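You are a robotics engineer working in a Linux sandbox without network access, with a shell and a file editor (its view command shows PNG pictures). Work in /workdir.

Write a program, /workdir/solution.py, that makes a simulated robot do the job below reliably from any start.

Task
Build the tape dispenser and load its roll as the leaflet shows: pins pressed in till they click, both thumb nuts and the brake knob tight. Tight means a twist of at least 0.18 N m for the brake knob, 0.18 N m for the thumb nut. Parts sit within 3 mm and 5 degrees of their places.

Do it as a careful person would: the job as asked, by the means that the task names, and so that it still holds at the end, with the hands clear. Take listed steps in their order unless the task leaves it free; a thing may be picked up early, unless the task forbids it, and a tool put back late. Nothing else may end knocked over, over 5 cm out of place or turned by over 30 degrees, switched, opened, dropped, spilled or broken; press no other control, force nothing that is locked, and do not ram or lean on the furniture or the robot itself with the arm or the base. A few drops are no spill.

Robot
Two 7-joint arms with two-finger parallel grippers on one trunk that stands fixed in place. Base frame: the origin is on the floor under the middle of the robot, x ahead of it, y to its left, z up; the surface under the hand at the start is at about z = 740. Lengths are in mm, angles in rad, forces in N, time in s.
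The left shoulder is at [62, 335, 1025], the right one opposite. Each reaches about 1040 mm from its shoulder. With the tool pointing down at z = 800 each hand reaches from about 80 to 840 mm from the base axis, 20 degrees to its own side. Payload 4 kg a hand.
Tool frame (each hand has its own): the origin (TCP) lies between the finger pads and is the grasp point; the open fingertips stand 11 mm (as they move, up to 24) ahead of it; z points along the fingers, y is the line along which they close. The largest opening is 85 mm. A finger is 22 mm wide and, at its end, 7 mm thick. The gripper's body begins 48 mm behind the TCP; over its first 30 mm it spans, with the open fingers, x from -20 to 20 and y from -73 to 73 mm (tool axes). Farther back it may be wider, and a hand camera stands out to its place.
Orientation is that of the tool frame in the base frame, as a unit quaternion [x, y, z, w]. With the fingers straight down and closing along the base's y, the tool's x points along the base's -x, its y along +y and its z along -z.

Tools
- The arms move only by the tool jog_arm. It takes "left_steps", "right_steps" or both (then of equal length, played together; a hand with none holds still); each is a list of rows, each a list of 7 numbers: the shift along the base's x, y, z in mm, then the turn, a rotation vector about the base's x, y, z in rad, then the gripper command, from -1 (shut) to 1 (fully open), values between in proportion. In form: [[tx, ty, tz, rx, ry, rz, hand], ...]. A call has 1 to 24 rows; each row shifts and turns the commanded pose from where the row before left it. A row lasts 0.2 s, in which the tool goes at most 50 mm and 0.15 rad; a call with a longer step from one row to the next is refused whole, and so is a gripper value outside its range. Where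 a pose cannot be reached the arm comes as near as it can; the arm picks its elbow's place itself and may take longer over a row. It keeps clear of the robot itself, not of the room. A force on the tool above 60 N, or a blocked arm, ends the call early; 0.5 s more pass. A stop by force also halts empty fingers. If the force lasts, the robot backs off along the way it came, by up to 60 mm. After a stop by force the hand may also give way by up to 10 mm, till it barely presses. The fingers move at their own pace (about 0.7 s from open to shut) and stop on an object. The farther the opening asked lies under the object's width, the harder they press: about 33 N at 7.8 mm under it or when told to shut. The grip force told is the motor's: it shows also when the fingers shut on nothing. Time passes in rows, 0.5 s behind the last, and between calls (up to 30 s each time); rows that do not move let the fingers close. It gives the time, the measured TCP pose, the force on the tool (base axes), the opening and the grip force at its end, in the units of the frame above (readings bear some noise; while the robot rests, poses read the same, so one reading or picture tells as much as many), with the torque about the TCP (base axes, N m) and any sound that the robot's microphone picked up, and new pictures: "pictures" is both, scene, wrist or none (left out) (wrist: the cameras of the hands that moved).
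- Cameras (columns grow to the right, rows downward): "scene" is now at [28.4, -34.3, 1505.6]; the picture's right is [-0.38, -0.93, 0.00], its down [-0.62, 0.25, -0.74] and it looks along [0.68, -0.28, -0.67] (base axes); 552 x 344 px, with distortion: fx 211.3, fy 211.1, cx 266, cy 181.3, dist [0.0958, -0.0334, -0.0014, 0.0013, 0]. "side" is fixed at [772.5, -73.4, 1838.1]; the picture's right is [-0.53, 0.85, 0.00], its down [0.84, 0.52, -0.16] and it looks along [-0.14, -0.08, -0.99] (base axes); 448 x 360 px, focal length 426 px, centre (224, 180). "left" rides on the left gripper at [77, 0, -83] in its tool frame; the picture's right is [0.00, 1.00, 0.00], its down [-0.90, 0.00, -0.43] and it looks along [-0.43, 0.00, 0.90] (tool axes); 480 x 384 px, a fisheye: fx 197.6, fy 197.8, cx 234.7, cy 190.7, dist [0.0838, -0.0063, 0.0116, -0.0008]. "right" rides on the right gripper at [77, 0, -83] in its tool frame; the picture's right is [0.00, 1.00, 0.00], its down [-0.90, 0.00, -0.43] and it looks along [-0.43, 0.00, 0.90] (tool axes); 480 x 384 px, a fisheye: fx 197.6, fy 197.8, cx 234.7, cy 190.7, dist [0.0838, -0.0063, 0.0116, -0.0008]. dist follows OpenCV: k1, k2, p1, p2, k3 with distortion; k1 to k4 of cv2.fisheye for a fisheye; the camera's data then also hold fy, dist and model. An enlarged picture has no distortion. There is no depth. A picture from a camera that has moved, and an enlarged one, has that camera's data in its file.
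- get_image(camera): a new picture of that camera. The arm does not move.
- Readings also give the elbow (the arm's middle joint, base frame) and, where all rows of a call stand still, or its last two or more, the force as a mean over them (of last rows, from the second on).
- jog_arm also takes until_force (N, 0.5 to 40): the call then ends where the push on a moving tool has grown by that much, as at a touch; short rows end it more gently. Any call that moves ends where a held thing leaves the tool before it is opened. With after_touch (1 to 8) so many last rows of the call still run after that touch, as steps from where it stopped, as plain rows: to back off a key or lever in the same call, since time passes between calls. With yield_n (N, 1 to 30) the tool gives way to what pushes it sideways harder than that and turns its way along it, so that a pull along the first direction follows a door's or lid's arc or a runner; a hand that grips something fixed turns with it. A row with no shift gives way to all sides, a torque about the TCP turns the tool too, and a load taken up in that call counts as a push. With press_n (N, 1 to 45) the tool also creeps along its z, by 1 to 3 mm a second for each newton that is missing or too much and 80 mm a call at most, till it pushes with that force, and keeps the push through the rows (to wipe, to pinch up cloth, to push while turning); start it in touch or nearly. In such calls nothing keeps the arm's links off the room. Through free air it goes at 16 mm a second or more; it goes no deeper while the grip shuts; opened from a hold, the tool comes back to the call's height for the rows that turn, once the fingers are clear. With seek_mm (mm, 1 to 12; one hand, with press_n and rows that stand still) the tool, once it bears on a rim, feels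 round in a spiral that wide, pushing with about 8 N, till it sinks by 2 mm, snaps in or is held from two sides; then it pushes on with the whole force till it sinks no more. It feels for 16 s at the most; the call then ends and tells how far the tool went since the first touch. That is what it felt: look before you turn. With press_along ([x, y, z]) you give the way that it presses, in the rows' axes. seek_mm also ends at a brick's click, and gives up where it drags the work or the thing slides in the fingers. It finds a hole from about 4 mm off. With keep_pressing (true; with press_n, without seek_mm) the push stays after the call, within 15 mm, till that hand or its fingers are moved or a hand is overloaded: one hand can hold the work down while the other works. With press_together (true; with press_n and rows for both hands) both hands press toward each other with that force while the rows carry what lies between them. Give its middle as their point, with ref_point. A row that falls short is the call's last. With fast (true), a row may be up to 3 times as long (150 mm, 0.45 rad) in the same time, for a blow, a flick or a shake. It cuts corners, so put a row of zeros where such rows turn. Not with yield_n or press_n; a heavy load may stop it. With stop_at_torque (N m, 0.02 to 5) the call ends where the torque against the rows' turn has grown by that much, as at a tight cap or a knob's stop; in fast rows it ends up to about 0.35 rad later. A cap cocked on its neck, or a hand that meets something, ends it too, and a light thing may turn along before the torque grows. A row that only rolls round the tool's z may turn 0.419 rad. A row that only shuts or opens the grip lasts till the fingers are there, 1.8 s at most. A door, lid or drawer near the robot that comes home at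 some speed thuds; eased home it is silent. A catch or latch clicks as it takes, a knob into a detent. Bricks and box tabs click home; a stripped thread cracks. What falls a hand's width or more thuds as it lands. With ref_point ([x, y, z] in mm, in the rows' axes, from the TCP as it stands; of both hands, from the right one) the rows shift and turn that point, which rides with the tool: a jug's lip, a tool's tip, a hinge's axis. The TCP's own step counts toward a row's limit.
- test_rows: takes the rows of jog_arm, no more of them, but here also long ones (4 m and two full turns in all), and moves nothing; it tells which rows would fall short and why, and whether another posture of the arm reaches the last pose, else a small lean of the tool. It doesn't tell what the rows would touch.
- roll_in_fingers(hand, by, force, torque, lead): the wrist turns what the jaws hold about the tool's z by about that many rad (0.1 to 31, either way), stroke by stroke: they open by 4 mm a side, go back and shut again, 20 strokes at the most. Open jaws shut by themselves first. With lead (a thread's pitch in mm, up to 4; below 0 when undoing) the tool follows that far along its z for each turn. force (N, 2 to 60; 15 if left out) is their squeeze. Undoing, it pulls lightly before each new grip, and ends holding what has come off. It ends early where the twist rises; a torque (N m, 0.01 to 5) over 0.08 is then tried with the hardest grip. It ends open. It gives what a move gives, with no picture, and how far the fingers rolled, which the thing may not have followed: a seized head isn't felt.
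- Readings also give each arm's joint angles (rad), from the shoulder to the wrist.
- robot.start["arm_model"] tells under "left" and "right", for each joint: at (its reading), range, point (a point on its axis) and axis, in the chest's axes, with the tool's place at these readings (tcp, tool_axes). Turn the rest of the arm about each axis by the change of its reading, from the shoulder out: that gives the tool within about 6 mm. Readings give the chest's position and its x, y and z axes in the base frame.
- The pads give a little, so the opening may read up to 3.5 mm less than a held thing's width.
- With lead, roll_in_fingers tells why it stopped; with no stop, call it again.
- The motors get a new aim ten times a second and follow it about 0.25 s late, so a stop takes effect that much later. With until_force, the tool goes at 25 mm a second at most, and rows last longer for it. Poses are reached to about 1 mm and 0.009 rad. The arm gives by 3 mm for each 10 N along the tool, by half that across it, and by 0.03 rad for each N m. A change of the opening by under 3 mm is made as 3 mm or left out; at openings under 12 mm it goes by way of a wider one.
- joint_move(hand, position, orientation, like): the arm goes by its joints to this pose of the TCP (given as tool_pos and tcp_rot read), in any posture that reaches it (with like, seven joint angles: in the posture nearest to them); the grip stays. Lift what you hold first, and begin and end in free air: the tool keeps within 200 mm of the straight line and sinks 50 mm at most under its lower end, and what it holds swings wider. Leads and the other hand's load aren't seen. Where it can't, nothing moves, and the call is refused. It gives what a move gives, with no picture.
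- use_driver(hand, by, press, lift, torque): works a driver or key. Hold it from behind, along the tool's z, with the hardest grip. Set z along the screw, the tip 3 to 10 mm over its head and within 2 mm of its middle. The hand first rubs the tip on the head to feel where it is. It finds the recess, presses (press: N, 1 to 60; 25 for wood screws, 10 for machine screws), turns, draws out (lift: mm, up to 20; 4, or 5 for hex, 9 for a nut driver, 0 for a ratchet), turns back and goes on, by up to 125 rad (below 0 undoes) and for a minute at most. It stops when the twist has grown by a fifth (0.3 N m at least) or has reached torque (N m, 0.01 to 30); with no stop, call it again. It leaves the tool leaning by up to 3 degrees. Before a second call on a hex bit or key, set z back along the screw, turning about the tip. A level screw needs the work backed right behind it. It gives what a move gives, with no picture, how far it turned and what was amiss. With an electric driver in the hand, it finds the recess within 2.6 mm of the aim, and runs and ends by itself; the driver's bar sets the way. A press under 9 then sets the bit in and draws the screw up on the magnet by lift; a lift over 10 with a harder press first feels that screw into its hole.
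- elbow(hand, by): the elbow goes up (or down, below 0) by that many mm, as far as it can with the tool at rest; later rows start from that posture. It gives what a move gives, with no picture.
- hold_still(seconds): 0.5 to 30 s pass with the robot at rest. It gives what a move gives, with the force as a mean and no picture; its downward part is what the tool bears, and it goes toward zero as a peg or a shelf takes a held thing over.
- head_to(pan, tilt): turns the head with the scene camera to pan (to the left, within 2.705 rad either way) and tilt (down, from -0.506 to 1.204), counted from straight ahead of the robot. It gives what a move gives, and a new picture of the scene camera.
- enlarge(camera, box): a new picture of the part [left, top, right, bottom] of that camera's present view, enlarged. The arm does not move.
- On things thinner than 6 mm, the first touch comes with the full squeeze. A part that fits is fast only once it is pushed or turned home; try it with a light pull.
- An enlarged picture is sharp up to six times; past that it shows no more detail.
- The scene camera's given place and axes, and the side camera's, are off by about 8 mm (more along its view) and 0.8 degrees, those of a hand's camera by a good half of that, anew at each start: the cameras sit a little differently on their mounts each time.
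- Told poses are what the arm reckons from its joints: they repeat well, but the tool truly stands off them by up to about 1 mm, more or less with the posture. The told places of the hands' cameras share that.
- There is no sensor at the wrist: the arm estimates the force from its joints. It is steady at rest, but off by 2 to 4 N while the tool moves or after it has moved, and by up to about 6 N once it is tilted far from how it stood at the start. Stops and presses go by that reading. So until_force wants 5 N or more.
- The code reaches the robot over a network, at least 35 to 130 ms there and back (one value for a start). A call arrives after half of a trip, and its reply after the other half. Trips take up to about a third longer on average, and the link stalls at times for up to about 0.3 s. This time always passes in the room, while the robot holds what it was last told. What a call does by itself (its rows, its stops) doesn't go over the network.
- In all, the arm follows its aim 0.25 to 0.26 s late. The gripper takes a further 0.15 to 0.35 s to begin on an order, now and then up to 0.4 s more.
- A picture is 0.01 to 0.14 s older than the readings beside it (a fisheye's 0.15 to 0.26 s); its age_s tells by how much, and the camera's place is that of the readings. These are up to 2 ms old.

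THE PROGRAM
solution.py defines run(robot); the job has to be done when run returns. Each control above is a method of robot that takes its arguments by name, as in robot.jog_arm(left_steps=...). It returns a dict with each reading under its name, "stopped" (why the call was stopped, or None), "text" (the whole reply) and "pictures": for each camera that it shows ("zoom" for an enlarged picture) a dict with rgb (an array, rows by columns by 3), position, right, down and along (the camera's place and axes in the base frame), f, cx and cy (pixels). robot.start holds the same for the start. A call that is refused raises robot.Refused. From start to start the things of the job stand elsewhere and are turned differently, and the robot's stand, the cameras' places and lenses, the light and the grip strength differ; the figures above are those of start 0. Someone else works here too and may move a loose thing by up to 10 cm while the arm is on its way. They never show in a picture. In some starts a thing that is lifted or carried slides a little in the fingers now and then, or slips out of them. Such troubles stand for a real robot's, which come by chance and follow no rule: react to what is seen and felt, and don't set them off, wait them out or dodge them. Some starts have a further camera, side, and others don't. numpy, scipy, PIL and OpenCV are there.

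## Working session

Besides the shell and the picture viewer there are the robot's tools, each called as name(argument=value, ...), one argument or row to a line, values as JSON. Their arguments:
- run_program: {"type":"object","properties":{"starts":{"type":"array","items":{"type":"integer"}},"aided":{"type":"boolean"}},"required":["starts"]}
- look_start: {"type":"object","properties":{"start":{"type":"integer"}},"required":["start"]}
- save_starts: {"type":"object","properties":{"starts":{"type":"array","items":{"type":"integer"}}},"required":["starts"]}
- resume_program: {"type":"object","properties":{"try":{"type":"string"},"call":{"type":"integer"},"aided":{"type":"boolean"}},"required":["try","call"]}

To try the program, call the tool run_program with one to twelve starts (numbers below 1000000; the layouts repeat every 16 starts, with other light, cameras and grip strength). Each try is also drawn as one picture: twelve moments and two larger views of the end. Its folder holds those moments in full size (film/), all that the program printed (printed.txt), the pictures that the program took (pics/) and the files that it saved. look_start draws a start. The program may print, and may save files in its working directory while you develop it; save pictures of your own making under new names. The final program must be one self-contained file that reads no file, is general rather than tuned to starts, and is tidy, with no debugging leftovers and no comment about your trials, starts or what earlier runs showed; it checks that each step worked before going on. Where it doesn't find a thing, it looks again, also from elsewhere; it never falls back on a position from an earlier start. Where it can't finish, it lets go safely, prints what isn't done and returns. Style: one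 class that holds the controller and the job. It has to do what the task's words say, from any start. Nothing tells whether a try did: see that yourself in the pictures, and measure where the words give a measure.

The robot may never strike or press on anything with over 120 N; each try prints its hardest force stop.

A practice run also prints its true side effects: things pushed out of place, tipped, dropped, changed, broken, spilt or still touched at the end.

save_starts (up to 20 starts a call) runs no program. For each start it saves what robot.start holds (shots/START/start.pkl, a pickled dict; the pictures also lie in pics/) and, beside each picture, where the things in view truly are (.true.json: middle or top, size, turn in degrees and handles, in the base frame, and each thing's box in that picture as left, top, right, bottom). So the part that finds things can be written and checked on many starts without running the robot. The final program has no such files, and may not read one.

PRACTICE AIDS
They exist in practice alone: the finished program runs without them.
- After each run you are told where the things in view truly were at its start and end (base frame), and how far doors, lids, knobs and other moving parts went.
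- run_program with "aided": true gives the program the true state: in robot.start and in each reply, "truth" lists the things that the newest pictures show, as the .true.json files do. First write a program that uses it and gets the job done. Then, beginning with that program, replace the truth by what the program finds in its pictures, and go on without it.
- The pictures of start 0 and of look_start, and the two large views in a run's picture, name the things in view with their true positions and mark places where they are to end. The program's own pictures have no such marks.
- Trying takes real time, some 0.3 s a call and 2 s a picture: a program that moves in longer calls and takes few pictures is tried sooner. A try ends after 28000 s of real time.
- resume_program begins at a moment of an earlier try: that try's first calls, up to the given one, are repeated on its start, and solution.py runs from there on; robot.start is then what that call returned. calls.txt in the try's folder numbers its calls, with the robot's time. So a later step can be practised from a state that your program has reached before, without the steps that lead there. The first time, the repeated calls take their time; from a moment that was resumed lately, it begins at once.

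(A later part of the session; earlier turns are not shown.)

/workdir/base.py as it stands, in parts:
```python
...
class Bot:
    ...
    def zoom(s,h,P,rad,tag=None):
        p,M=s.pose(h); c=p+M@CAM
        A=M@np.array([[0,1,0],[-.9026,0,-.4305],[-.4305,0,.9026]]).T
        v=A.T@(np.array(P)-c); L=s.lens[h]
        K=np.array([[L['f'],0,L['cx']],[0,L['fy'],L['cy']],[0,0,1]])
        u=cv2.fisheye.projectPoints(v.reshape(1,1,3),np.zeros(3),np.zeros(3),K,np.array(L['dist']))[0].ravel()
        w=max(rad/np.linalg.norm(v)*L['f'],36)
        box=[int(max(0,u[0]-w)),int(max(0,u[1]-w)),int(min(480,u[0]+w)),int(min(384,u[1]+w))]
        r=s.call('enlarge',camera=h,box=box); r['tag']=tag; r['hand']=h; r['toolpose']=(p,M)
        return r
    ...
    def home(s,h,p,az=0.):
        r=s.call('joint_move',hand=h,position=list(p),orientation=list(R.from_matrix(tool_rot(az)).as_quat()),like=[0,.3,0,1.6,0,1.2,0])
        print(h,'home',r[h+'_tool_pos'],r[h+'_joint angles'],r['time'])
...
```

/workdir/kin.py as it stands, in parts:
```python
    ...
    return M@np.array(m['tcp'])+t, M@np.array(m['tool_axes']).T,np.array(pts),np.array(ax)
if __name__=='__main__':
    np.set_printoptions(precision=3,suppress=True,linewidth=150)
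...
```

```bash
cd /workdir; cut -c1-130 runs/005_start0/printed.txt | head -24; cat > mont.py <<'E'
import pickle,sys,numpy as np,cv2
def mont(ims,fn,cols=4,sz=None):
    ims=[cv2.resize(i,(sz,sz),interpolation=cv2.INTER_AREA) if sz else i for i in ims]
    h=max(i.shape[0] for i in ims);w=max(i.shape[1] for i in ims)
    W=np.zeros((h*((len(ims)+cols-1)//cols),w*min(cols,len(ims)),3),np.uint8)
    for k,i in enumerate(ims): W[h*(k//cols):h*(k//cols)+i.shape[0],w*(k%cols):w*(k%cols)+i.shape[1]]=i
    cv2.imwrite(fn,W[...,::-1])
def zooms(run):
    return [r for n,k,r in pickle.load(open(f'runs/{run}/log.pkl','rb')) if n=='enlarge']
E
python3 -c "
from mont import *
Z=zooms('005_start0'); print(len(Z))
mont([r['pictures']['zoom']['rgb'] for r in Z[18:]],'pics/a.png',4)
Z2=zooms('004_start0')
mont([r['pictures']['zoom']['rgb'] for r in Z2[-11:]+Z[6:11]],'pics/b.png',4)
"
```

```text
left home [399.7, 399.7, 1050.2] [-0.117, 0.103, 0.099, 1.737, -0.01, 1.304, 0.216] 7.3
right home [449.8, -349.9, 1049.4] [-0.037, 0.202, 0.019, 1.62, -0.002, 1.316, 0.058] 15.0
right go [ 635.  -112.1  987. ] err [0.4 1.  0. ] [-0.009   0.0082 -0.0034] az 2.0 j [0.223, 0.843, -0.394, 0.808, 0.295, 1.543, 1
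right go [ 683.3 -130.9  987. ] err [ 0.7 -0.4 -0.1] [-0.0063  0.0008  0.0046] az 0.4 j [0.286, 0.955, -0.091, 0.529, 0.08, 1.663,
right go [ 663.1 -178.7  987. ] err [-0.2 -0.4  0. ] [-0.0017  0.0011 -0.0054] az -1.2 j [0.312, 0.82, 0.188, 0.803, -0.134, 1.529
right go [ 524.2 -237.   891. ] err [0.1 1.1 0.6] [-0.0029  0.0028 -0.0009] az 1.6 j [-0.129, 0.611, -0.515, 1.628, 0.346, 0.997, 
right go [519.4 -70.1 866.6] err [ 0.2 -0.1 -0.3] [-0.0038  0.0014 -0.0008] az 1.6 j [0.473, 0.841, -0.356, 1.267, 0.508, 1.318, 0
right go [ 606.2 -594.   893. ] err [0.6 0.1 0. ] [0.0042 0.0015 0.0019] az 1.6 j [-0.651, 0.883, -0.456, 1.063, 0.361, 1.272, 1.8
right go [ 601.4 -427.1  868.6] err [0.2 0.7 0.7] [ 0.0091 -0.0033 -0.0044] az 1.6 j [-0.199, 0.749, -0.321, 1.435, 0.588, 1.066, 
right go [ 641.2 -343.5  839. ] err [ 0.2 -0.   0.5] [ 0.0013 -0.0025  0.0028] az 0.3 j [-0.215, 0.7, -0.206, 1.635, 0.045, 0.536,
right go [ 528.5 -378.3  781. ] err [-0.2 -0.3 -0.1] [ 0.0019  0.0009 -0.001 ] az 0.3 j [-0.672, 0.77, -0.476, 2.278, 0.145, -0.32
right go [ 683.2 -494.5  837. ] err [-0.7  0.2 -0.7] [ 0.001  -0.0002  0.0025] az 0.3 j [-0.518, 0.857, -0.326, 1.339, 0.105, 0.73
right go [ 570.5 -529.3  779. ] err [0.5 0.7 1.4] [-0.0039  0.002   0.0035] az 0.3 j [-1.061, 0.916, -0.656, 1.918, 0.11, 0.077, 0
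right go [ 762.2 -463.5  836. ] err [ 0.3 -1.  -2.2] [ 0.0069  0.0047 -0.0004] az 0.3 j [-0.367, 1.004, -0.26, 0.997, 0.075, 0.904
right go [ 649.5 -498.3  778. ] err [0.4 0.2 2.2] [-0.0145 -0.0124  0.0039] az 0.3 j [-0.836, 0.941, -0.569, 1.756, 0.056, 0.099, 
right go [ 733.2 -359.5  840. ] err [-1.  -1.3 -2.9] [ 0.0097  0.0051 -0.006 ] az 0.3 j [-0.188, 0.878, -0.169, 1.246, 0.012, 0.75
right go [ 620.5 -394.3  782. ] err [ 0.3 -0.3 -0.5] [-0.0044  0.0044 -0.0029] az 0.3 j [-0.611, 0.836, -0.476, 1.972, 0.026, -0.0
right go [ 700.2 -230.5  852. ] err [ 0.4 -1.1 -0.2] [-0.0017 -0.0046 -0.0021] az 0.3 j [0.126, 0.782, -0.002, 1.384, -0.077, 0.67
STOP stopped in row 3 (right hand): the arm was blocked (hand on something outside); the commanded pose is now the measured one
right go [ 587.5 -265.3  794. ] err [55.1 21.  60.3] [ 0.1003 -0.1886 -0.0667] az 0.3 j [-0.216, 0.693, -0.386, 2.112, -0.066, -0.
right go [620.2 -87.  891. ] err [ 0.6 -1.1  0.3] [ 0.0029 -0.0028  0.0019] az 1.6 j [0.155, 0.916, -0.592, 1.056, 0.476, 1.29, 0.
right go [615.4  79.9 866.6] err [ -0.2 -25.8   3.2] [ 0.0432 -0.0021 -0.0002] az 1.6 j [0.686, 1.354, -0.393, 0.063, 0.599, 1.885
right go [ 500 -200  950] err [-0.6 -0.3  0.6] [0.004 0.002 0.   ] az 0 j [0.168, 0.45, -0.166, 1.606, 0.077, 1.093, -0.354]
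[0, 0, 0, 0, 0, 0] [ 0.3  1.3 -0.1] [ 0.3  1.3 -0.1] [0. 0. 0.] [ 499.7 -199.   950.5]
34
```

View /workdir/pics/a.png

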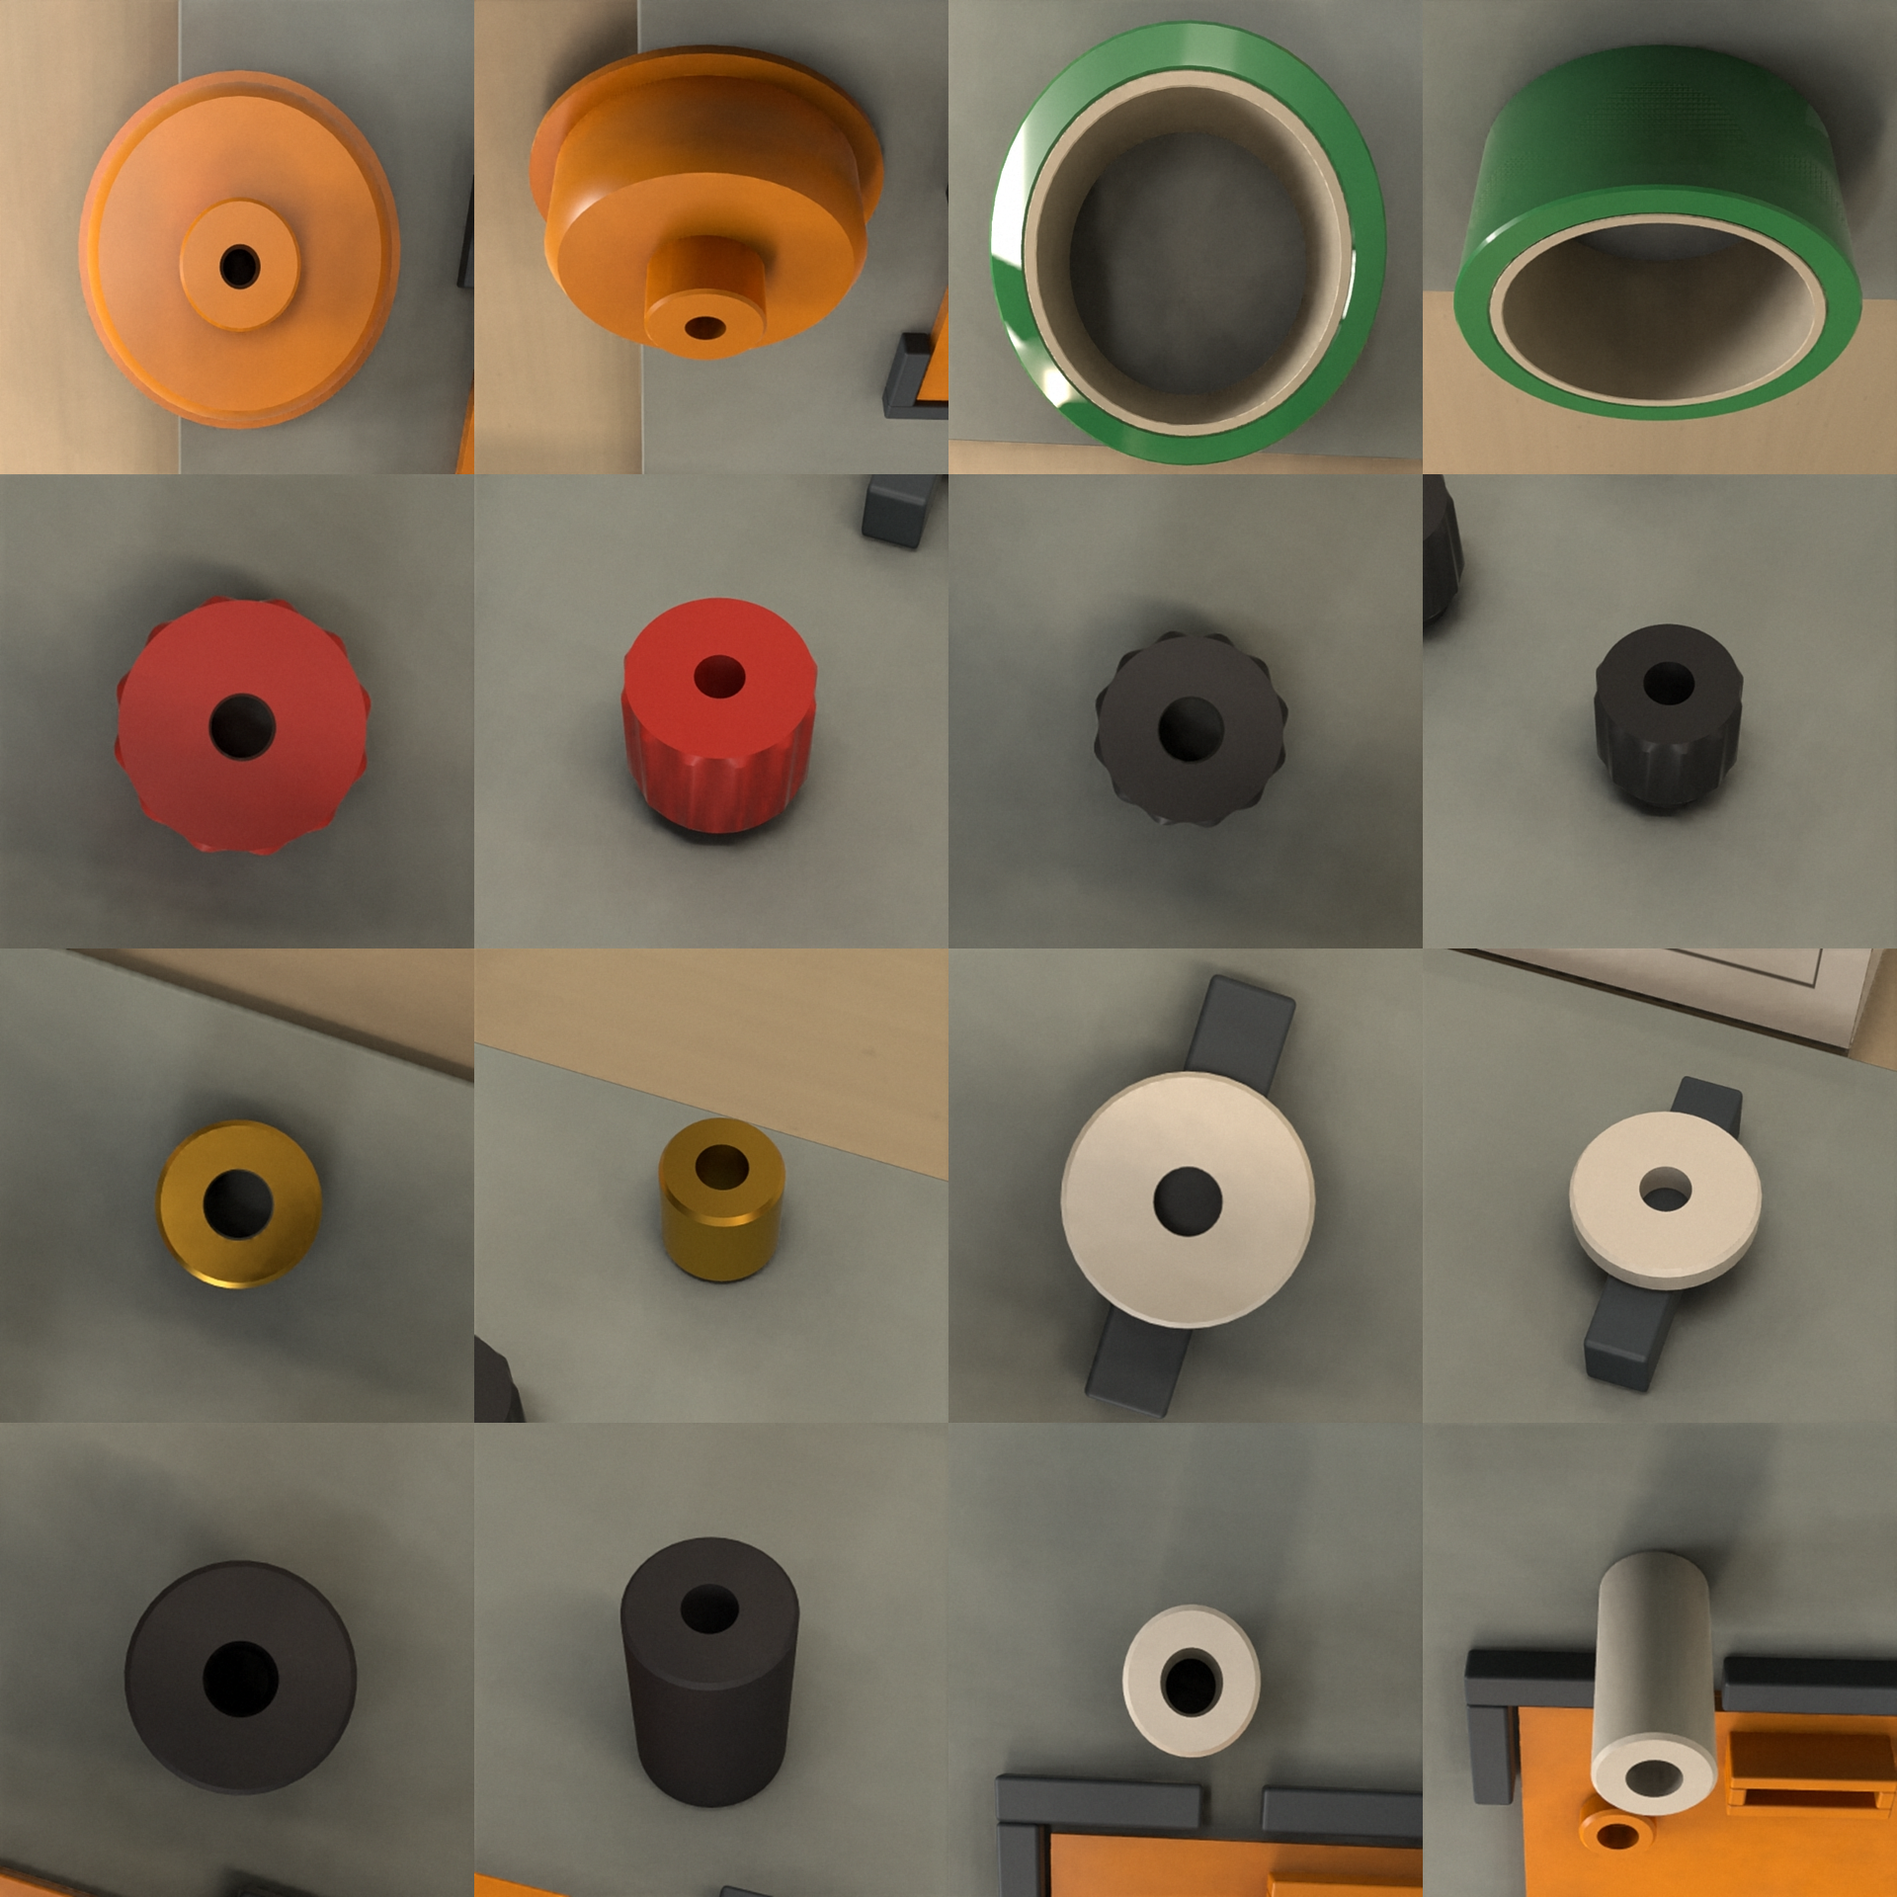

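View /workdir/pics/b.png

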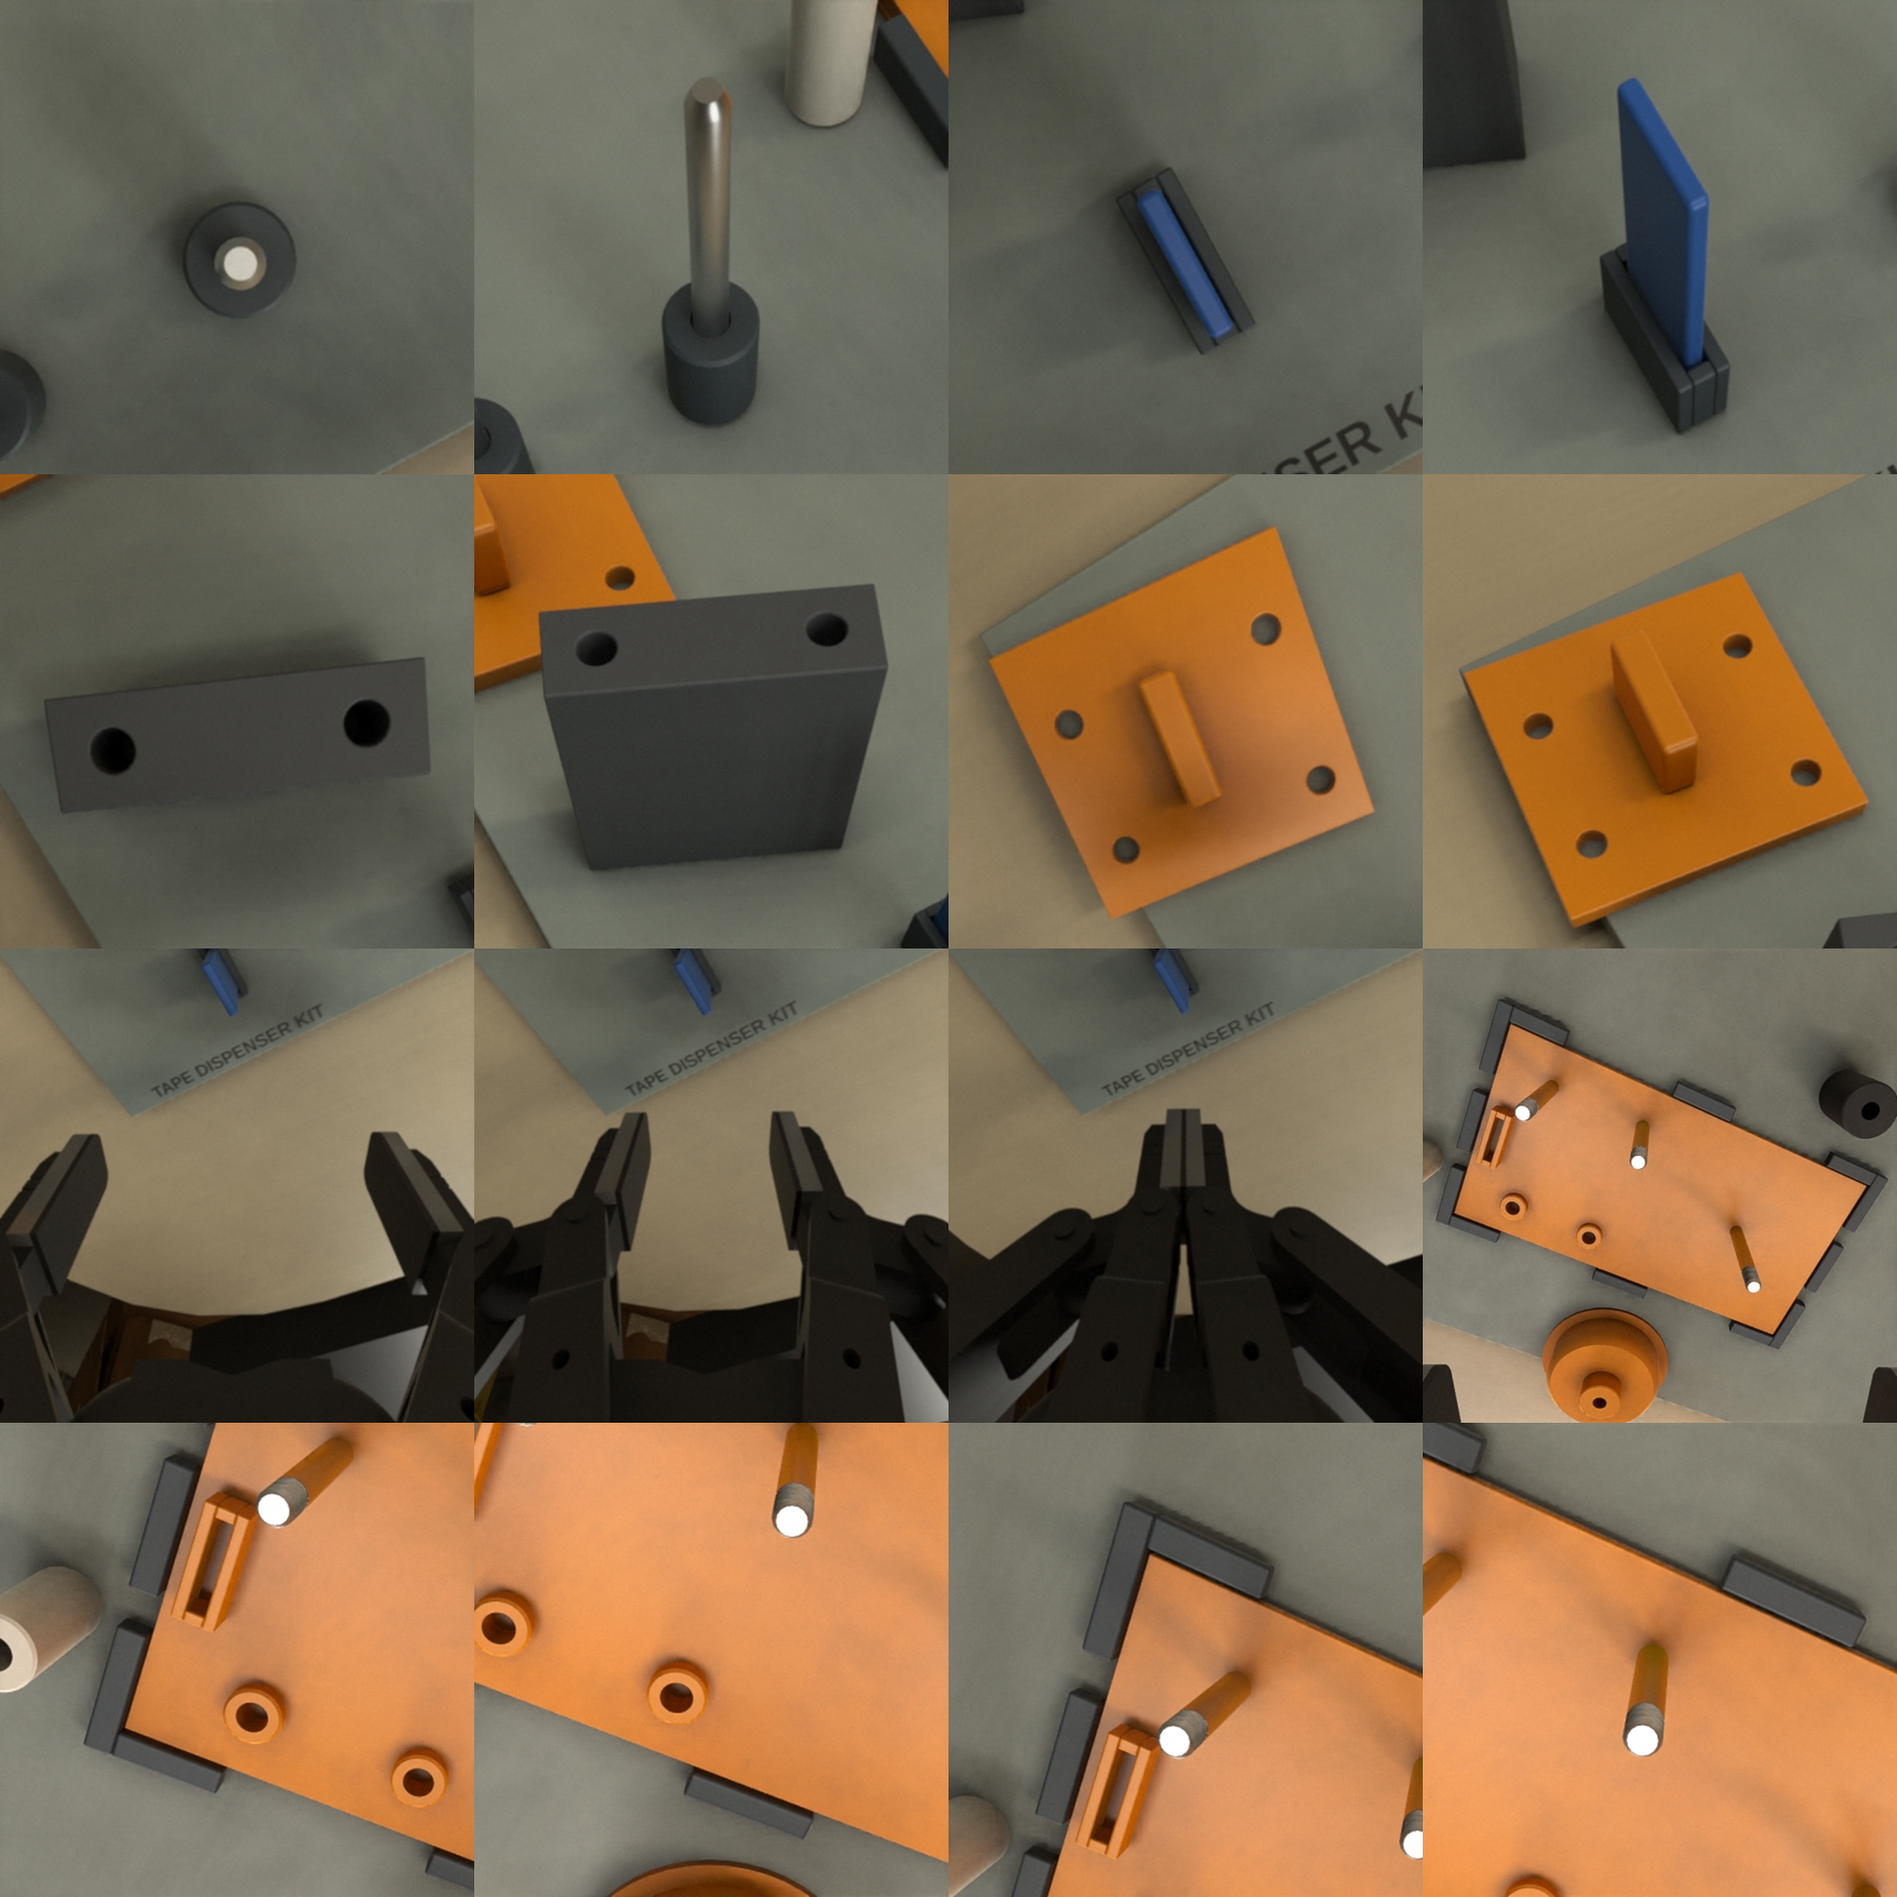

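```bash
mkdir -p /workdir/src; cd /workdir; cat > src/a_geom.py <<'E'
import itertools
from types import SimpleNamespace as Bag

import cv2
import numpy as np
from scipy import ndimage
from scipy.spatial.transform import Rotation

# ----------------------------------------------------------------------------
# Poses: 4 x 4 matrices, mm and rad
# ----------------------------------------------------------------------------

UP = np.array([0.0, 0.0, 1.0])
deg = np.radians


def pose(at=(0, 0, 0), turn=(0, 0, 0)):
    T = np.eye(4)
    T[:3, :3] = Rotation.from_rotvec(turn).as_matrix()
    T[:3, 3] = at
    return T


def inv(T):
    return np.linalg.inv(T)


def apply(T, points):
    return np.asarray(points, float) @ T[:3, :3].T + T[:3, 3]


def shifted(T, by):
    return pose(by) @ T


def nudged(T, step):
    """T shifted by step[:3] and turned by step[3:] about its own origin."""
    N = pose(T[:3, 3] + step[:3], step[3:])
    N[:3, :3] = N[:3, :3] @ T[:3, :3]
    return N


def offset(A, B):
    """The step for which nudged(A, step) is B."""
    turn = Rotation.from_matrix(B[:3, :3] @ A[:3, :3].T).as_rotvec()
    return np.concatenate([B[:3, 3] - A[:3, 3], turn])


def norm(v):
    return np.linalg.norm(v, axis=-1)


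def unit(v):
    return v / np.maximum(norm(v), 1e-9)[..., None]


def angle(a, b):
    return np.arccos(np.clip(np.sum(unit(a) * unit(b), axis=-1), -1, 1))


def wrap(a):
    return (a + np.pi) % (2 * np.pi) - np.pi


def pointing_down(heading=0.0, lean=0.0):
    """Tool pose with the camera toward `heading`; lean > 0 lifts the camera."""
    return pose(turn=UP * heading) @ pose(turn=(np.pi, 0, 0)) @ pose(turn=(0, lean, 0))


# ----------------------------------------------------------------------------
# Solids: blocks, turned shapes and the rims of drilled holes
# ----------------------------------------------------------------------------

GRID = 0.125


def block(x, y, z):
    lo, hi = np.sort(np.array([x, y, z], float), axis=1).T
    return Bag(kind="block", mid=(lo + hi) / 2, half=(hi - lo) / 2)


def turned(profile, at=(0, 0)):
    """A solid of revolution; the (radius, z) profile runs counter-clockwise."""
    profile = np.array(profile, float)
    radius, low, high = profile[:, 0].max(), profile[:, 1].min(), profile[:, 1].max()
    origin = np.array([0.0, low - 2])
    inside = np.zeros((int((high - low + 4) / GRID) + 1, int((radius + 2) / GRID) + 1), np.uint8)
    cv2.fillPoly(inside, [np.round((profile - origin) / GRID).astype(np.int32)], 1)
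    table = ndimage.distance_transform_edt(1 - inside) - ndimage.distance_transform_edt(inside)
    return Bag(kind="turned", profile=profile, at=np.array(at, float), origin=origin,
               table=table * GRID, mid=np.array([*at, (low + high) / 2]),
               half=np.array([radius, radius, (high - low) / 2]))


def tube(bore, radius, low, high, bevel=0.8, at=(0, 0)):
    return turned([(bore, low), (radius - bevel, low), (radius, low + bevel),
                   (radius, high - bevel), (radius - bevel, high), (bore, high)], at)


def hole(radius, low, high, at):
    return Bag(kind="hole", radius=radius, ends=(low, high), at=np.array(at, float))


def distance(solids, points):
    """Signed distance of points from a union of solids."""
    best = np.full(points.shape[:-1], np.inf)
    for s in solids:
        if s.kind == "block":
            q = np.abs(points - s.mid) - s.half
            d = norm(np.maximum(q, 0)) + np.minimum(q.max(axis=-1), 0)
        elif s.kind == "turned":
            r = np.hypot(points[..., 0] - s.at[0], points[..., 1] - s.at[1]) / GRID
            z = (points[..., 2] - s.origin[1]) / GRID
            col = np.minimum(r + 0.5, s.table.shape[1] - 1).astype(int)
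            row = np.clip(z + 0.5, 0, s.table.shape[0] - 1).astype(int)
            d = s.table[row, col] + GRID * np.maximum(np.hypot(r - col, z - row) - 0.75, 0)
        else:
            continue
        best = np.minimum(best, d)
    return best


def circle(radius, z, at, step):
    count = int(np.clip(2 * np.pi * radius / step, 12, 72))
    a = (np.arange(count) + 0.5) * 2 * np.pi / count
    out = np.stack([np.cos(a), np.sin(a), 0 * a], axis=1)
    return np.array([*at, z]) + radius * out, out


def line(a, b, step):
    count = int(np.clip(norm(b - a) / step, 1, 40))
    return a + (b - a) * ((np.arange(count) + 0.5) / count)[:, None]


def creases(s, step):
    """Points on the sharp edges of a solid, with the normals of the two faces."""
    if s.kind == "block":
        axes = np.eye(3)
        for k, a, b in itertools.product(range(3), (-1, 1), (-1, 1)):
            n1, n2 = a * axes[k - 1], b * axes[k - 2]
            mid = s.mid + (n1 + n2) * s.half
            yield line(mid - axes[k] * s.half, mid + axes[k] * s.half, step), n1, n2
    elif s.kind == "hole":
        for z, face in zip(s.ends, (-UP, UP)):
            points, out = circle(s.radius, z, s.at, step)
            yield points, face, -out
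    else:
        run = np.roll(s.profile, -1, axis=0) - s.profile
        normals = unit(run[:, ::-1] * (1, -1))
        for i, (r, z) in enumerate(s.profile):
            if r > 0:
                points, out = circle(r, z, s.at, step)
                n1, n2 = (n[0] * out + n[1] * UP for n in (normals[i - 1], normals[i]))
                yield points, n1, n2


def flanks(s, eye, step):
    """The straight outlines of a turned solid, as seen from `eye`."""
    toward = eye[:2] - s.at
    for a, b in zip(s.profile, np.roll(s.profile, -1, axis=0)):
        if b[1] - a[1] < 2 or a[0] == 0:
            continue
        nr, nz = unit(np.array([b[1] - a[1], a[0] - b[0]]))
        cos = (nr * a[0] - nz * (eye[2] - a[1])) / (nr * max(norm(toward), 1e-6))
        if abs(cos) < 1:
            for side in (-1, 1):
                t = np.arctan2(toward[1], toward[0]) + side * np.arccos(cos)
                out = np.array([np.cos(t), np.sin(t), 0])
                p, q = (np.array([*s.at, z]) + r * out for r, z in (a, b))
                yield line(p, q, step), unit(q - p), nr * out + nz * UP


def outline(solids, eye, step):
    """Edge points that face `eye`: places, directions, outward normals, and
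    whether each is a silhouette (rather than a fold between two seen faces)."""
    pieces = []
    for s in solids:
        cache = vars(s).setdefault("edges", {})
        if step not in cache:
            rows = [np.hstack(np.broadcast_arrays(*c)) for c in creases(s, step)]
            cache[step] = np.vstack(rows)
        p, n1, n2 = np.split(cache[step], 3, axis=1)
        ray = unit(eye - p)
        a, b = np.sum(n1 * ray, axis=1), np.sum(n2 * ray, axis=1)
        rim = (np.minimum(a, b) <= 0) | (s.kind == "hole")
        seen = (a if s.kind == "hole" else np.maximum(a, b)) > 0.02
        pieces.append(np.column_stack([p, np.cross(n1, n2), n1 + n2, rim])[seen])
        if s.kind == "turned":
            for points, along, out in flanks(s, eye, step):
                pieces.append(np.hstack([points, np.tile([*along, *out, 1], (len(points), 1))]))
    table = np.vstack(pieces)
    return table[:, :3], unit(table[:, 3:6]), unit(table[:, 6:9]), table[:, 9] > 0


def body(solids, T):
    """Solids at a pose, with a bounding sphere."""
    filled = [s for s in solids if s.kind != "hole"]
    lo = np.min([s.mid - s.half for s in filled], axis=0)
    hi = np.max([s.mid + s.half for s in filled], axis=0)
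    return Bag(solids=solids, T=T, back=inv(T), mid=apply(T, (lo + hi) / 2), reach=norm(hi - lo) / 2)


def clearance(bodies, points, enough=30.0):
    """Distance of each point from the nearest body, up to `enough`."""
    best = np.full(points.shape[:-1], enough)
    for b in bodies:
        near = norm(points - b.mid) < b.reach + enough
        if near.any():
            best[near] = np.minimum(best[near], distance(b.solids, apply(b.back, points[near])))
    return best


def hidden(bodies, points, eye):
    depths = np.cumsum(np.linspace(0.6, 5.0, 42))
    along = points[:, None] + unit(eye - points)[:, None] * depths[:, None]
    return clearance(bodies, along, 1.0).min(axis=1) < -0.25


E
cat > src/b_vis.py <<'E'
# ----------------------------------------------------------------------------
# Pictures: projecting, finding edges, fitting solids to them
# ----------------------------------------------------------------------------


def make_view(picture, tool, mount):
    """An enlarged (so undistorted) picture, taken at a tool pose."""
    rgb = np.asarray(picture["rgb"], np.float32)
    soft = cv2.GaussianBlur(np.log(rgb + 20), (0, 0), 0.9)
    return Bag(rgb=rgb, soft=soft, f=picture["f"], centre=np.array([picture["cx"], picture["cy"]]) - 0.5,
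               size=np.array(rgb.shape[1::-1]), tool=tool, T=tool @ mount)


def project(view, points):
    p = apply(inv(view.T), points)
    return view.centre + view.f * p[..., :2] / np.maximum(p[..., 2:], 1.0)


def sight_lines(view, pixels):
    flat = (np.asarray(pixels, float) - view.centre) / view.f
    return unit(np.concatenate([flat, np.ones_like(flat[..., :1])], axis=-1) @ view.T[:3, :3].T)


def on_level(view, pixels, z):
    ray, eye = sight_lines(view, pixels), view.T[:3, 3]
    return eye + ray * ((z - eye[2]) / np.minimum(ray[..., 2], -1e-3))[..., None]


def within(view, pixels, margin=3):
    return np.all((pixels >= margin) & (pixels <= view.size - 1 - margin), axis=-1)


def sample(image, pixels):
    grid = np.asarray(pixels, np.float32)
    return cv2.remap(image, grid[..., 0], grid[..., 1], cv2.INTER_LINEAR, borderMode=cv2.BORDER_REPLICATE)


def seen_edges(view, solids, T, others, step):
    """The edges of a thing that should show in a view."""
    eye = view.T[:3, 3]
    own, along, out, rim = outline(solids, apply(inv(T), eye), step)
    points = apply(T, own)
    pixels = project(view, points)
    keep = within(view, pixels)
    keep[keep] = ~hidden([body(solids, T), *others], points[keep], eye)
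    own, along, out, rim, pixels = (a[keep] for a in (own, along, out, rim, pixels))
    normal = unit((project(view, apply(T, own + 0.1 * along)) - pixels)[:, ::-1] * (1, -1))
    outward = project(view, apply(T, own + 0.1 * out)) - pixels
    normal *= np.where(np.sum(normal * outward, axis=1) < 0, -1, 1)[:, None]
    return Bag(view=view, own=own, pixels=pixels, normal=normal, rim=rim,
               scale=view.f / norm(apply(T, own) - eye))


def match_edges(e, span):
    """Looks up to `span` pixels across each edge for the step in the picture."""
    across = np.arange(-np.ceil(span) - 2, np.ceil(span) + 3)
    sideways = np.array([-1.5, 0, 1.5])[:, None, None, None] * (e.normal[:, ::-1] * (1, -1))[:, None]
    grid = e.pixels[:, None] + across[:, None] * e.normal[:, None]
    colours = np.mean([sample(e.view.soft, grid + s) for s in sideways], axis=0)
    slope = norm(colours[:, 2:] - colours[:, :-2]) / 2
    left, mid, right = slope[:, :-2], slope[:, 1:-1], slope[:, 2:]
    strength = mid / (mid + 0.05)
    rating = np.where((mid >= left) & (mid > right), strength, 0) * np.exp(-0.7 * (across[2:-2] / span) ** 2)
    rows, best = np.arange(len(rating)), rating.argmax(axis=1)
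    l, m, r = left[rows, best], mid[rows, best], right[rows, best]
    shift = across[2:-2][best] + np.clip((l - r) / np.minimum(2 * (l + r - 2 * m), -1e-6), -0.5, 0.5)
    e.found = e.pixels + shift[:, None] * e.normal
    e.shift = shift
    e.strength = np.where(rating[rows, best] > 0, np.clip((m - 0.012) / 0.04, 0, 1), 0)
    return e


def misses(e, T):
    return np.sum((project(e.view, apply(T, e.own)) - e.found) * e.normal, axis=1)


def robust_solve(residuals, weights, prior, start, width):
    """Gauss-Newton with Cauchy weights; `prior` gives further, plain residuals."""
    x = np.array(start, float)
    probes = 1e-4 * np.eye(len(x))
    for _ in range(3):
        r, p = residuals(x), prior(x)
        J = np.stack([residuals(x + d) - r for d in probes], axis=1) / 1e-4
        P = np.stack([prior(x + d) - p for d in probes], axis=1) / 1e-4
        step = np.zeros(len(x))
        for _ in range(3):
            w = weights / (1 + ((r + J @ step) / width) ** 2) / width ** 2
            step = -np.linalg.solve(J.T @ (J * w[:, None]) + P.T @ P, J.T @ (w * r) + P.T @ p)
        x += step
        if np.abs(J @ step).max() < 0.3:
            break
    return x


E
cat > dev.py <<'E'
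import pickle,sys,glob,json
sys.path.insert(0,'/workdir')
from mont import mont
def load(*names):
    src=''.join(open(f).read() for n in names for f in sorted(glob.glob(f'/workdir/src/{n}*.py')))
    open('/workdir/_lib.py','w').write(src)
    import importlib,_lib
    return _lib
E
cat > m1.py <<'E'
from dev import *
L=load('a','b'); globals().update(vars(L))
from mont import zooms
np.set_printoptions(precision=2,suppress=True,linewidth=150)
def tv(r,corr=np.zeros(6)):
    p=r['pictures']['zoom']; C=np.eye(4); C[:3,:3]=Rotation.from_matrix(np.array([p['right'],p['down'],p['along']]).T).as_matrix(); C[:3,3]=p['position']
    t=np.eye(4); t[:3,3],t[:3,:3]=r['toolpose']
    v=make_view(p,t,nudged(inv(t)@C,corr)); v.mount=inv(t)@C; v.tag=r['tag']; return v
if __name__=='__main__':
    Z=zooms('005_start0')
    for r in Z[:20:3]: print(offset(np.eye(4),tv(r).mount)*[1,1,1,100,100,100],r['pictures']['zoom']['f'])
    ims=[]
    for k in (0,6,12):
        v=tv(Z[k]); s=4
        g=np.stack(np.meshgrid(np.arange(-130,130,1/s)[::-1],np.arange(-75,75,1/s)[::-1]),-1)
        P=np.stack([g[...,1]+650,g[...,0]-145,0*g[...,0]+758],-1)
        im=sample(v.rgb,project(v,P)).astype(np.uint8)
        for y in range(-120,121,20): cv2.putText(im,str(y),(int((130-y)*s),12),0,.4,(255,255,0)); im[:25,int((130-y)*s)]=255
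        for x in range(-60,61,20): cv2.putText(im,str(x),(0,int((75-x)*s)),0,.4,(255,255,0)); im[int((75-x)*s),:25]=255
        ims.append(im)
    mont(ims[:2],'pics/a.png',1)
E
python3 m1.py
```

```text
(no output)
```

View /workdir/pics/a.png

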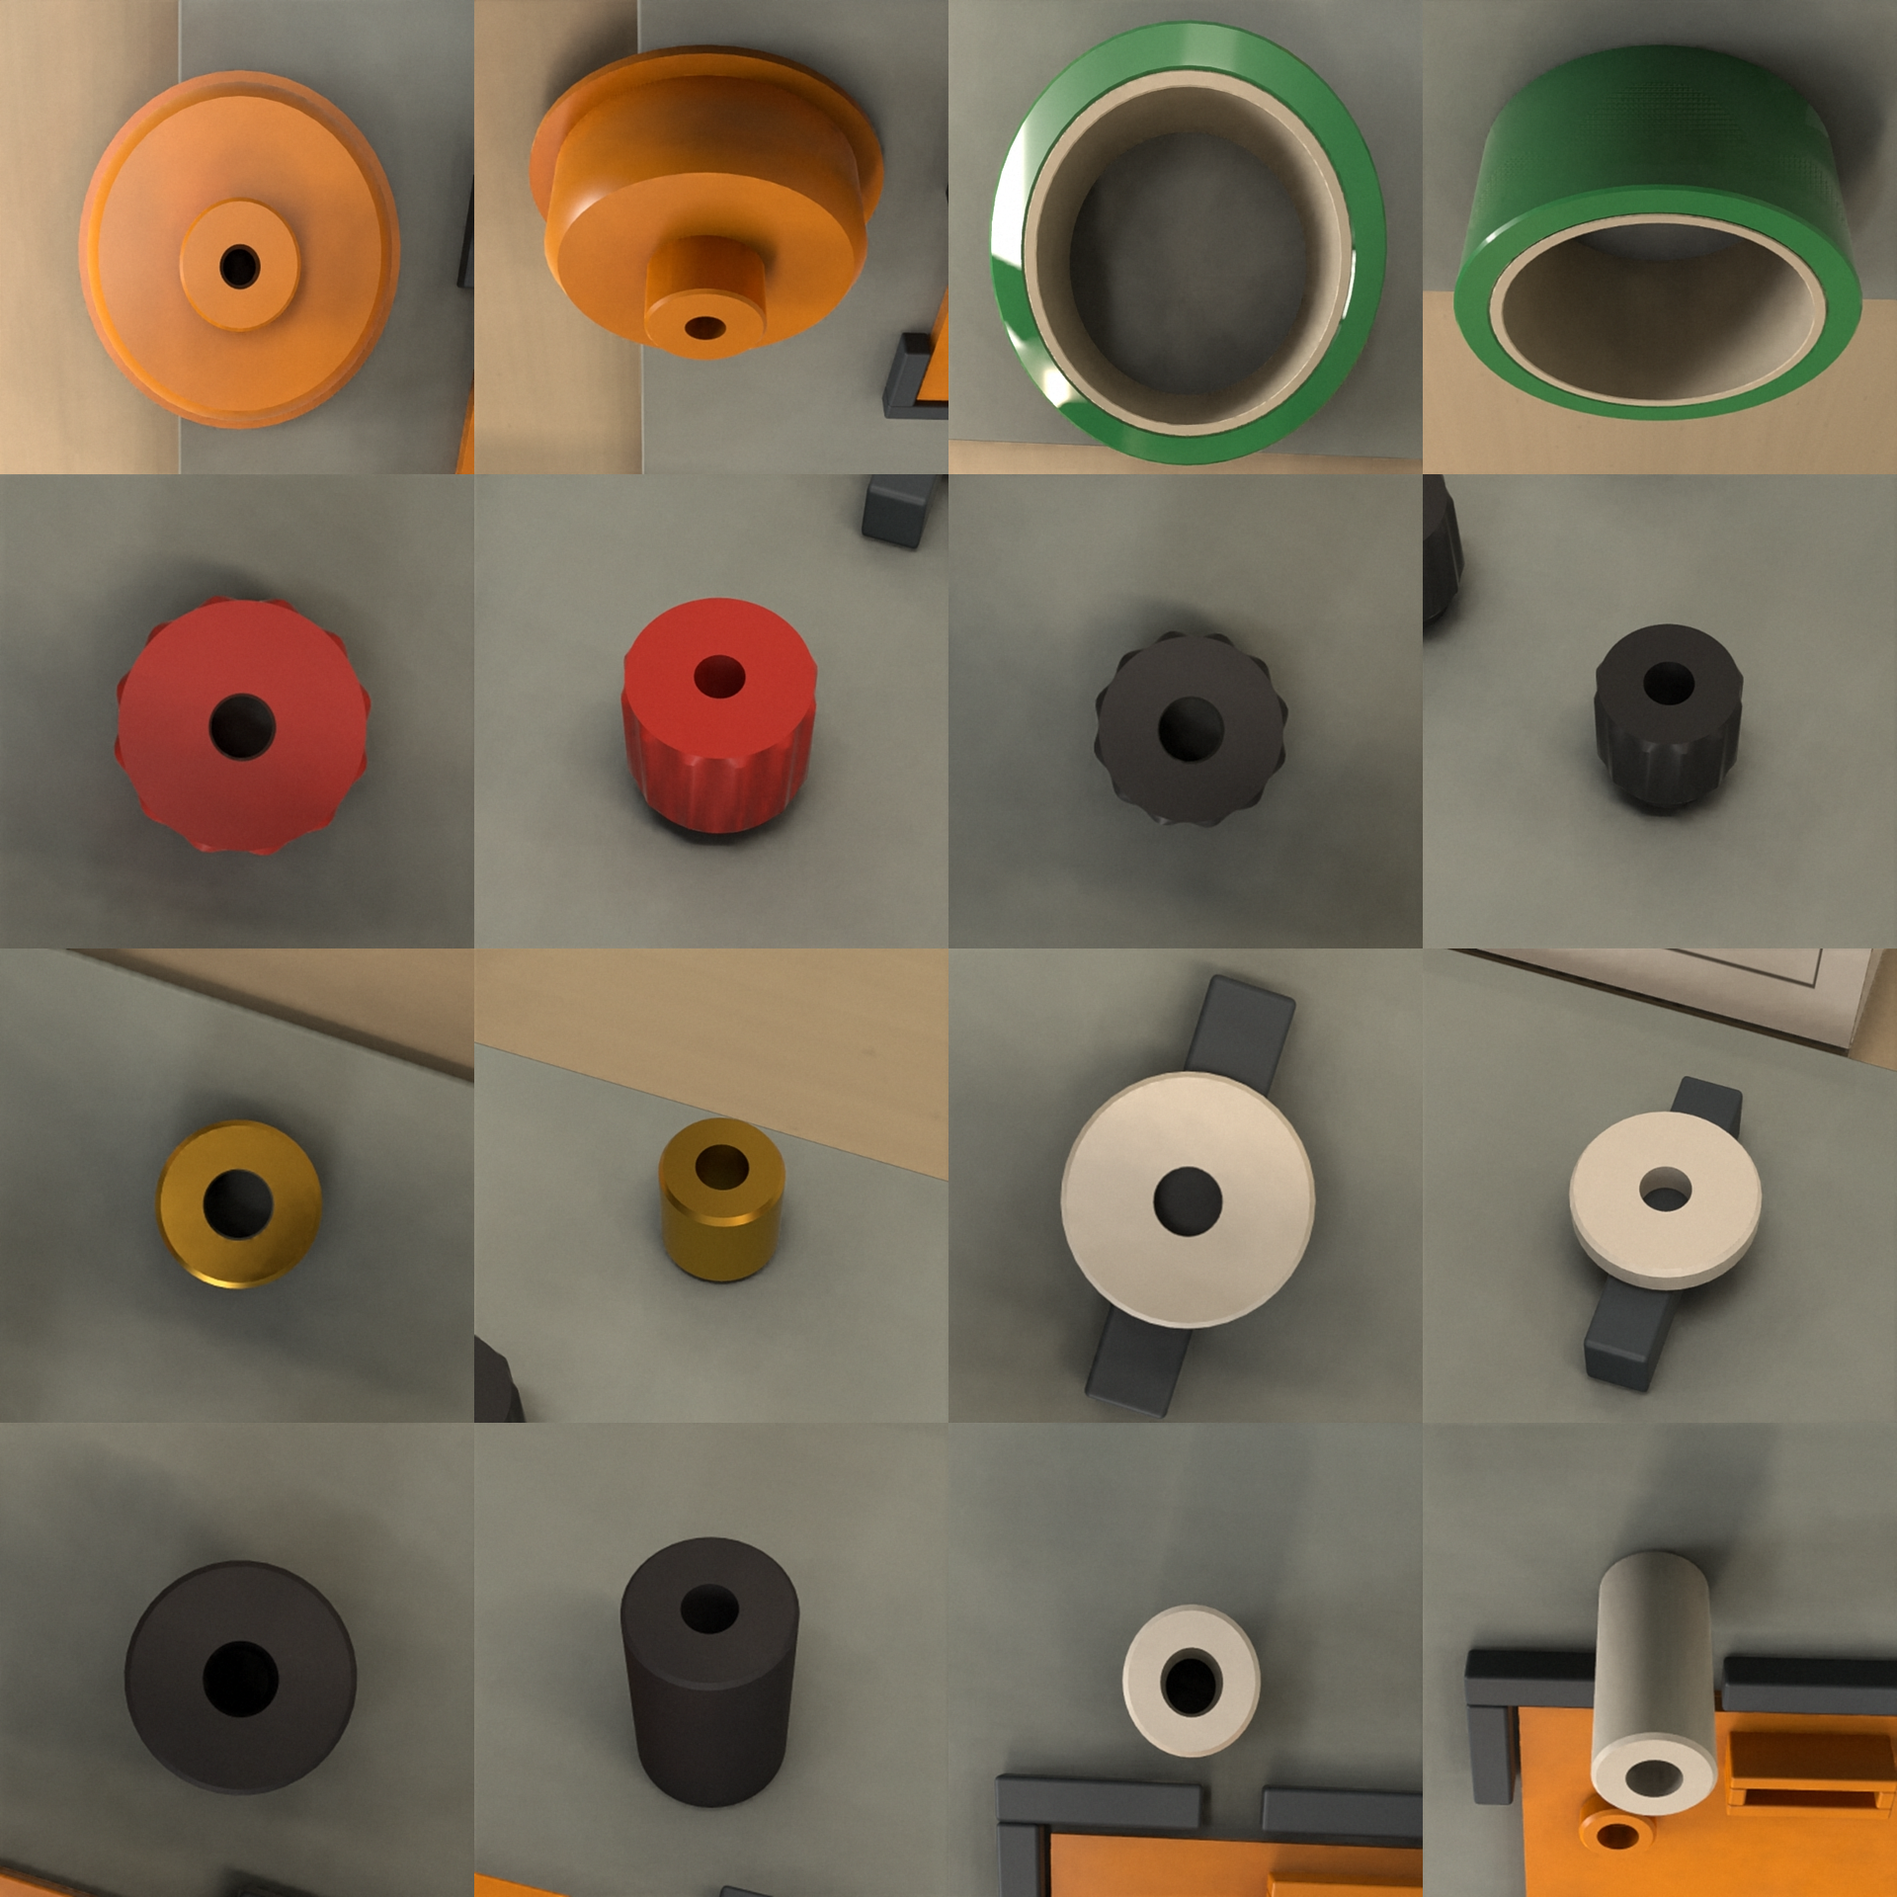

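```bash
cd /workdir; rm pics/a.png; sed -i "s/L=load('a','b'); globals().update(vars(L))/load('a','b'); from _lib import */" m1.py; python3 m1.py
```

```text
[ 77.57   0.49 -82.71 -35.11 -34.98 154.2 ] 546.3
[ 77.57   0.49 -82.71 -35.11 -34.98 154.21] 1166.1
[ 77.58  -0.52 -82.85 -34.9  -34.77 154.16] 546.3
[ 77.58  -0.52 -82.75 -34.9  -34.77 154.16] 1147.9
[ 76.55  -0.84 -82.7  -35.01 -34.85 154.18] 547.0
[ 76.64  -0.8  -82.7  -35.01 -34.85 154.18] 1228.3
[ 77.46   0.56 -82.93 -34.87 -34.91 154.37] 709.3
```

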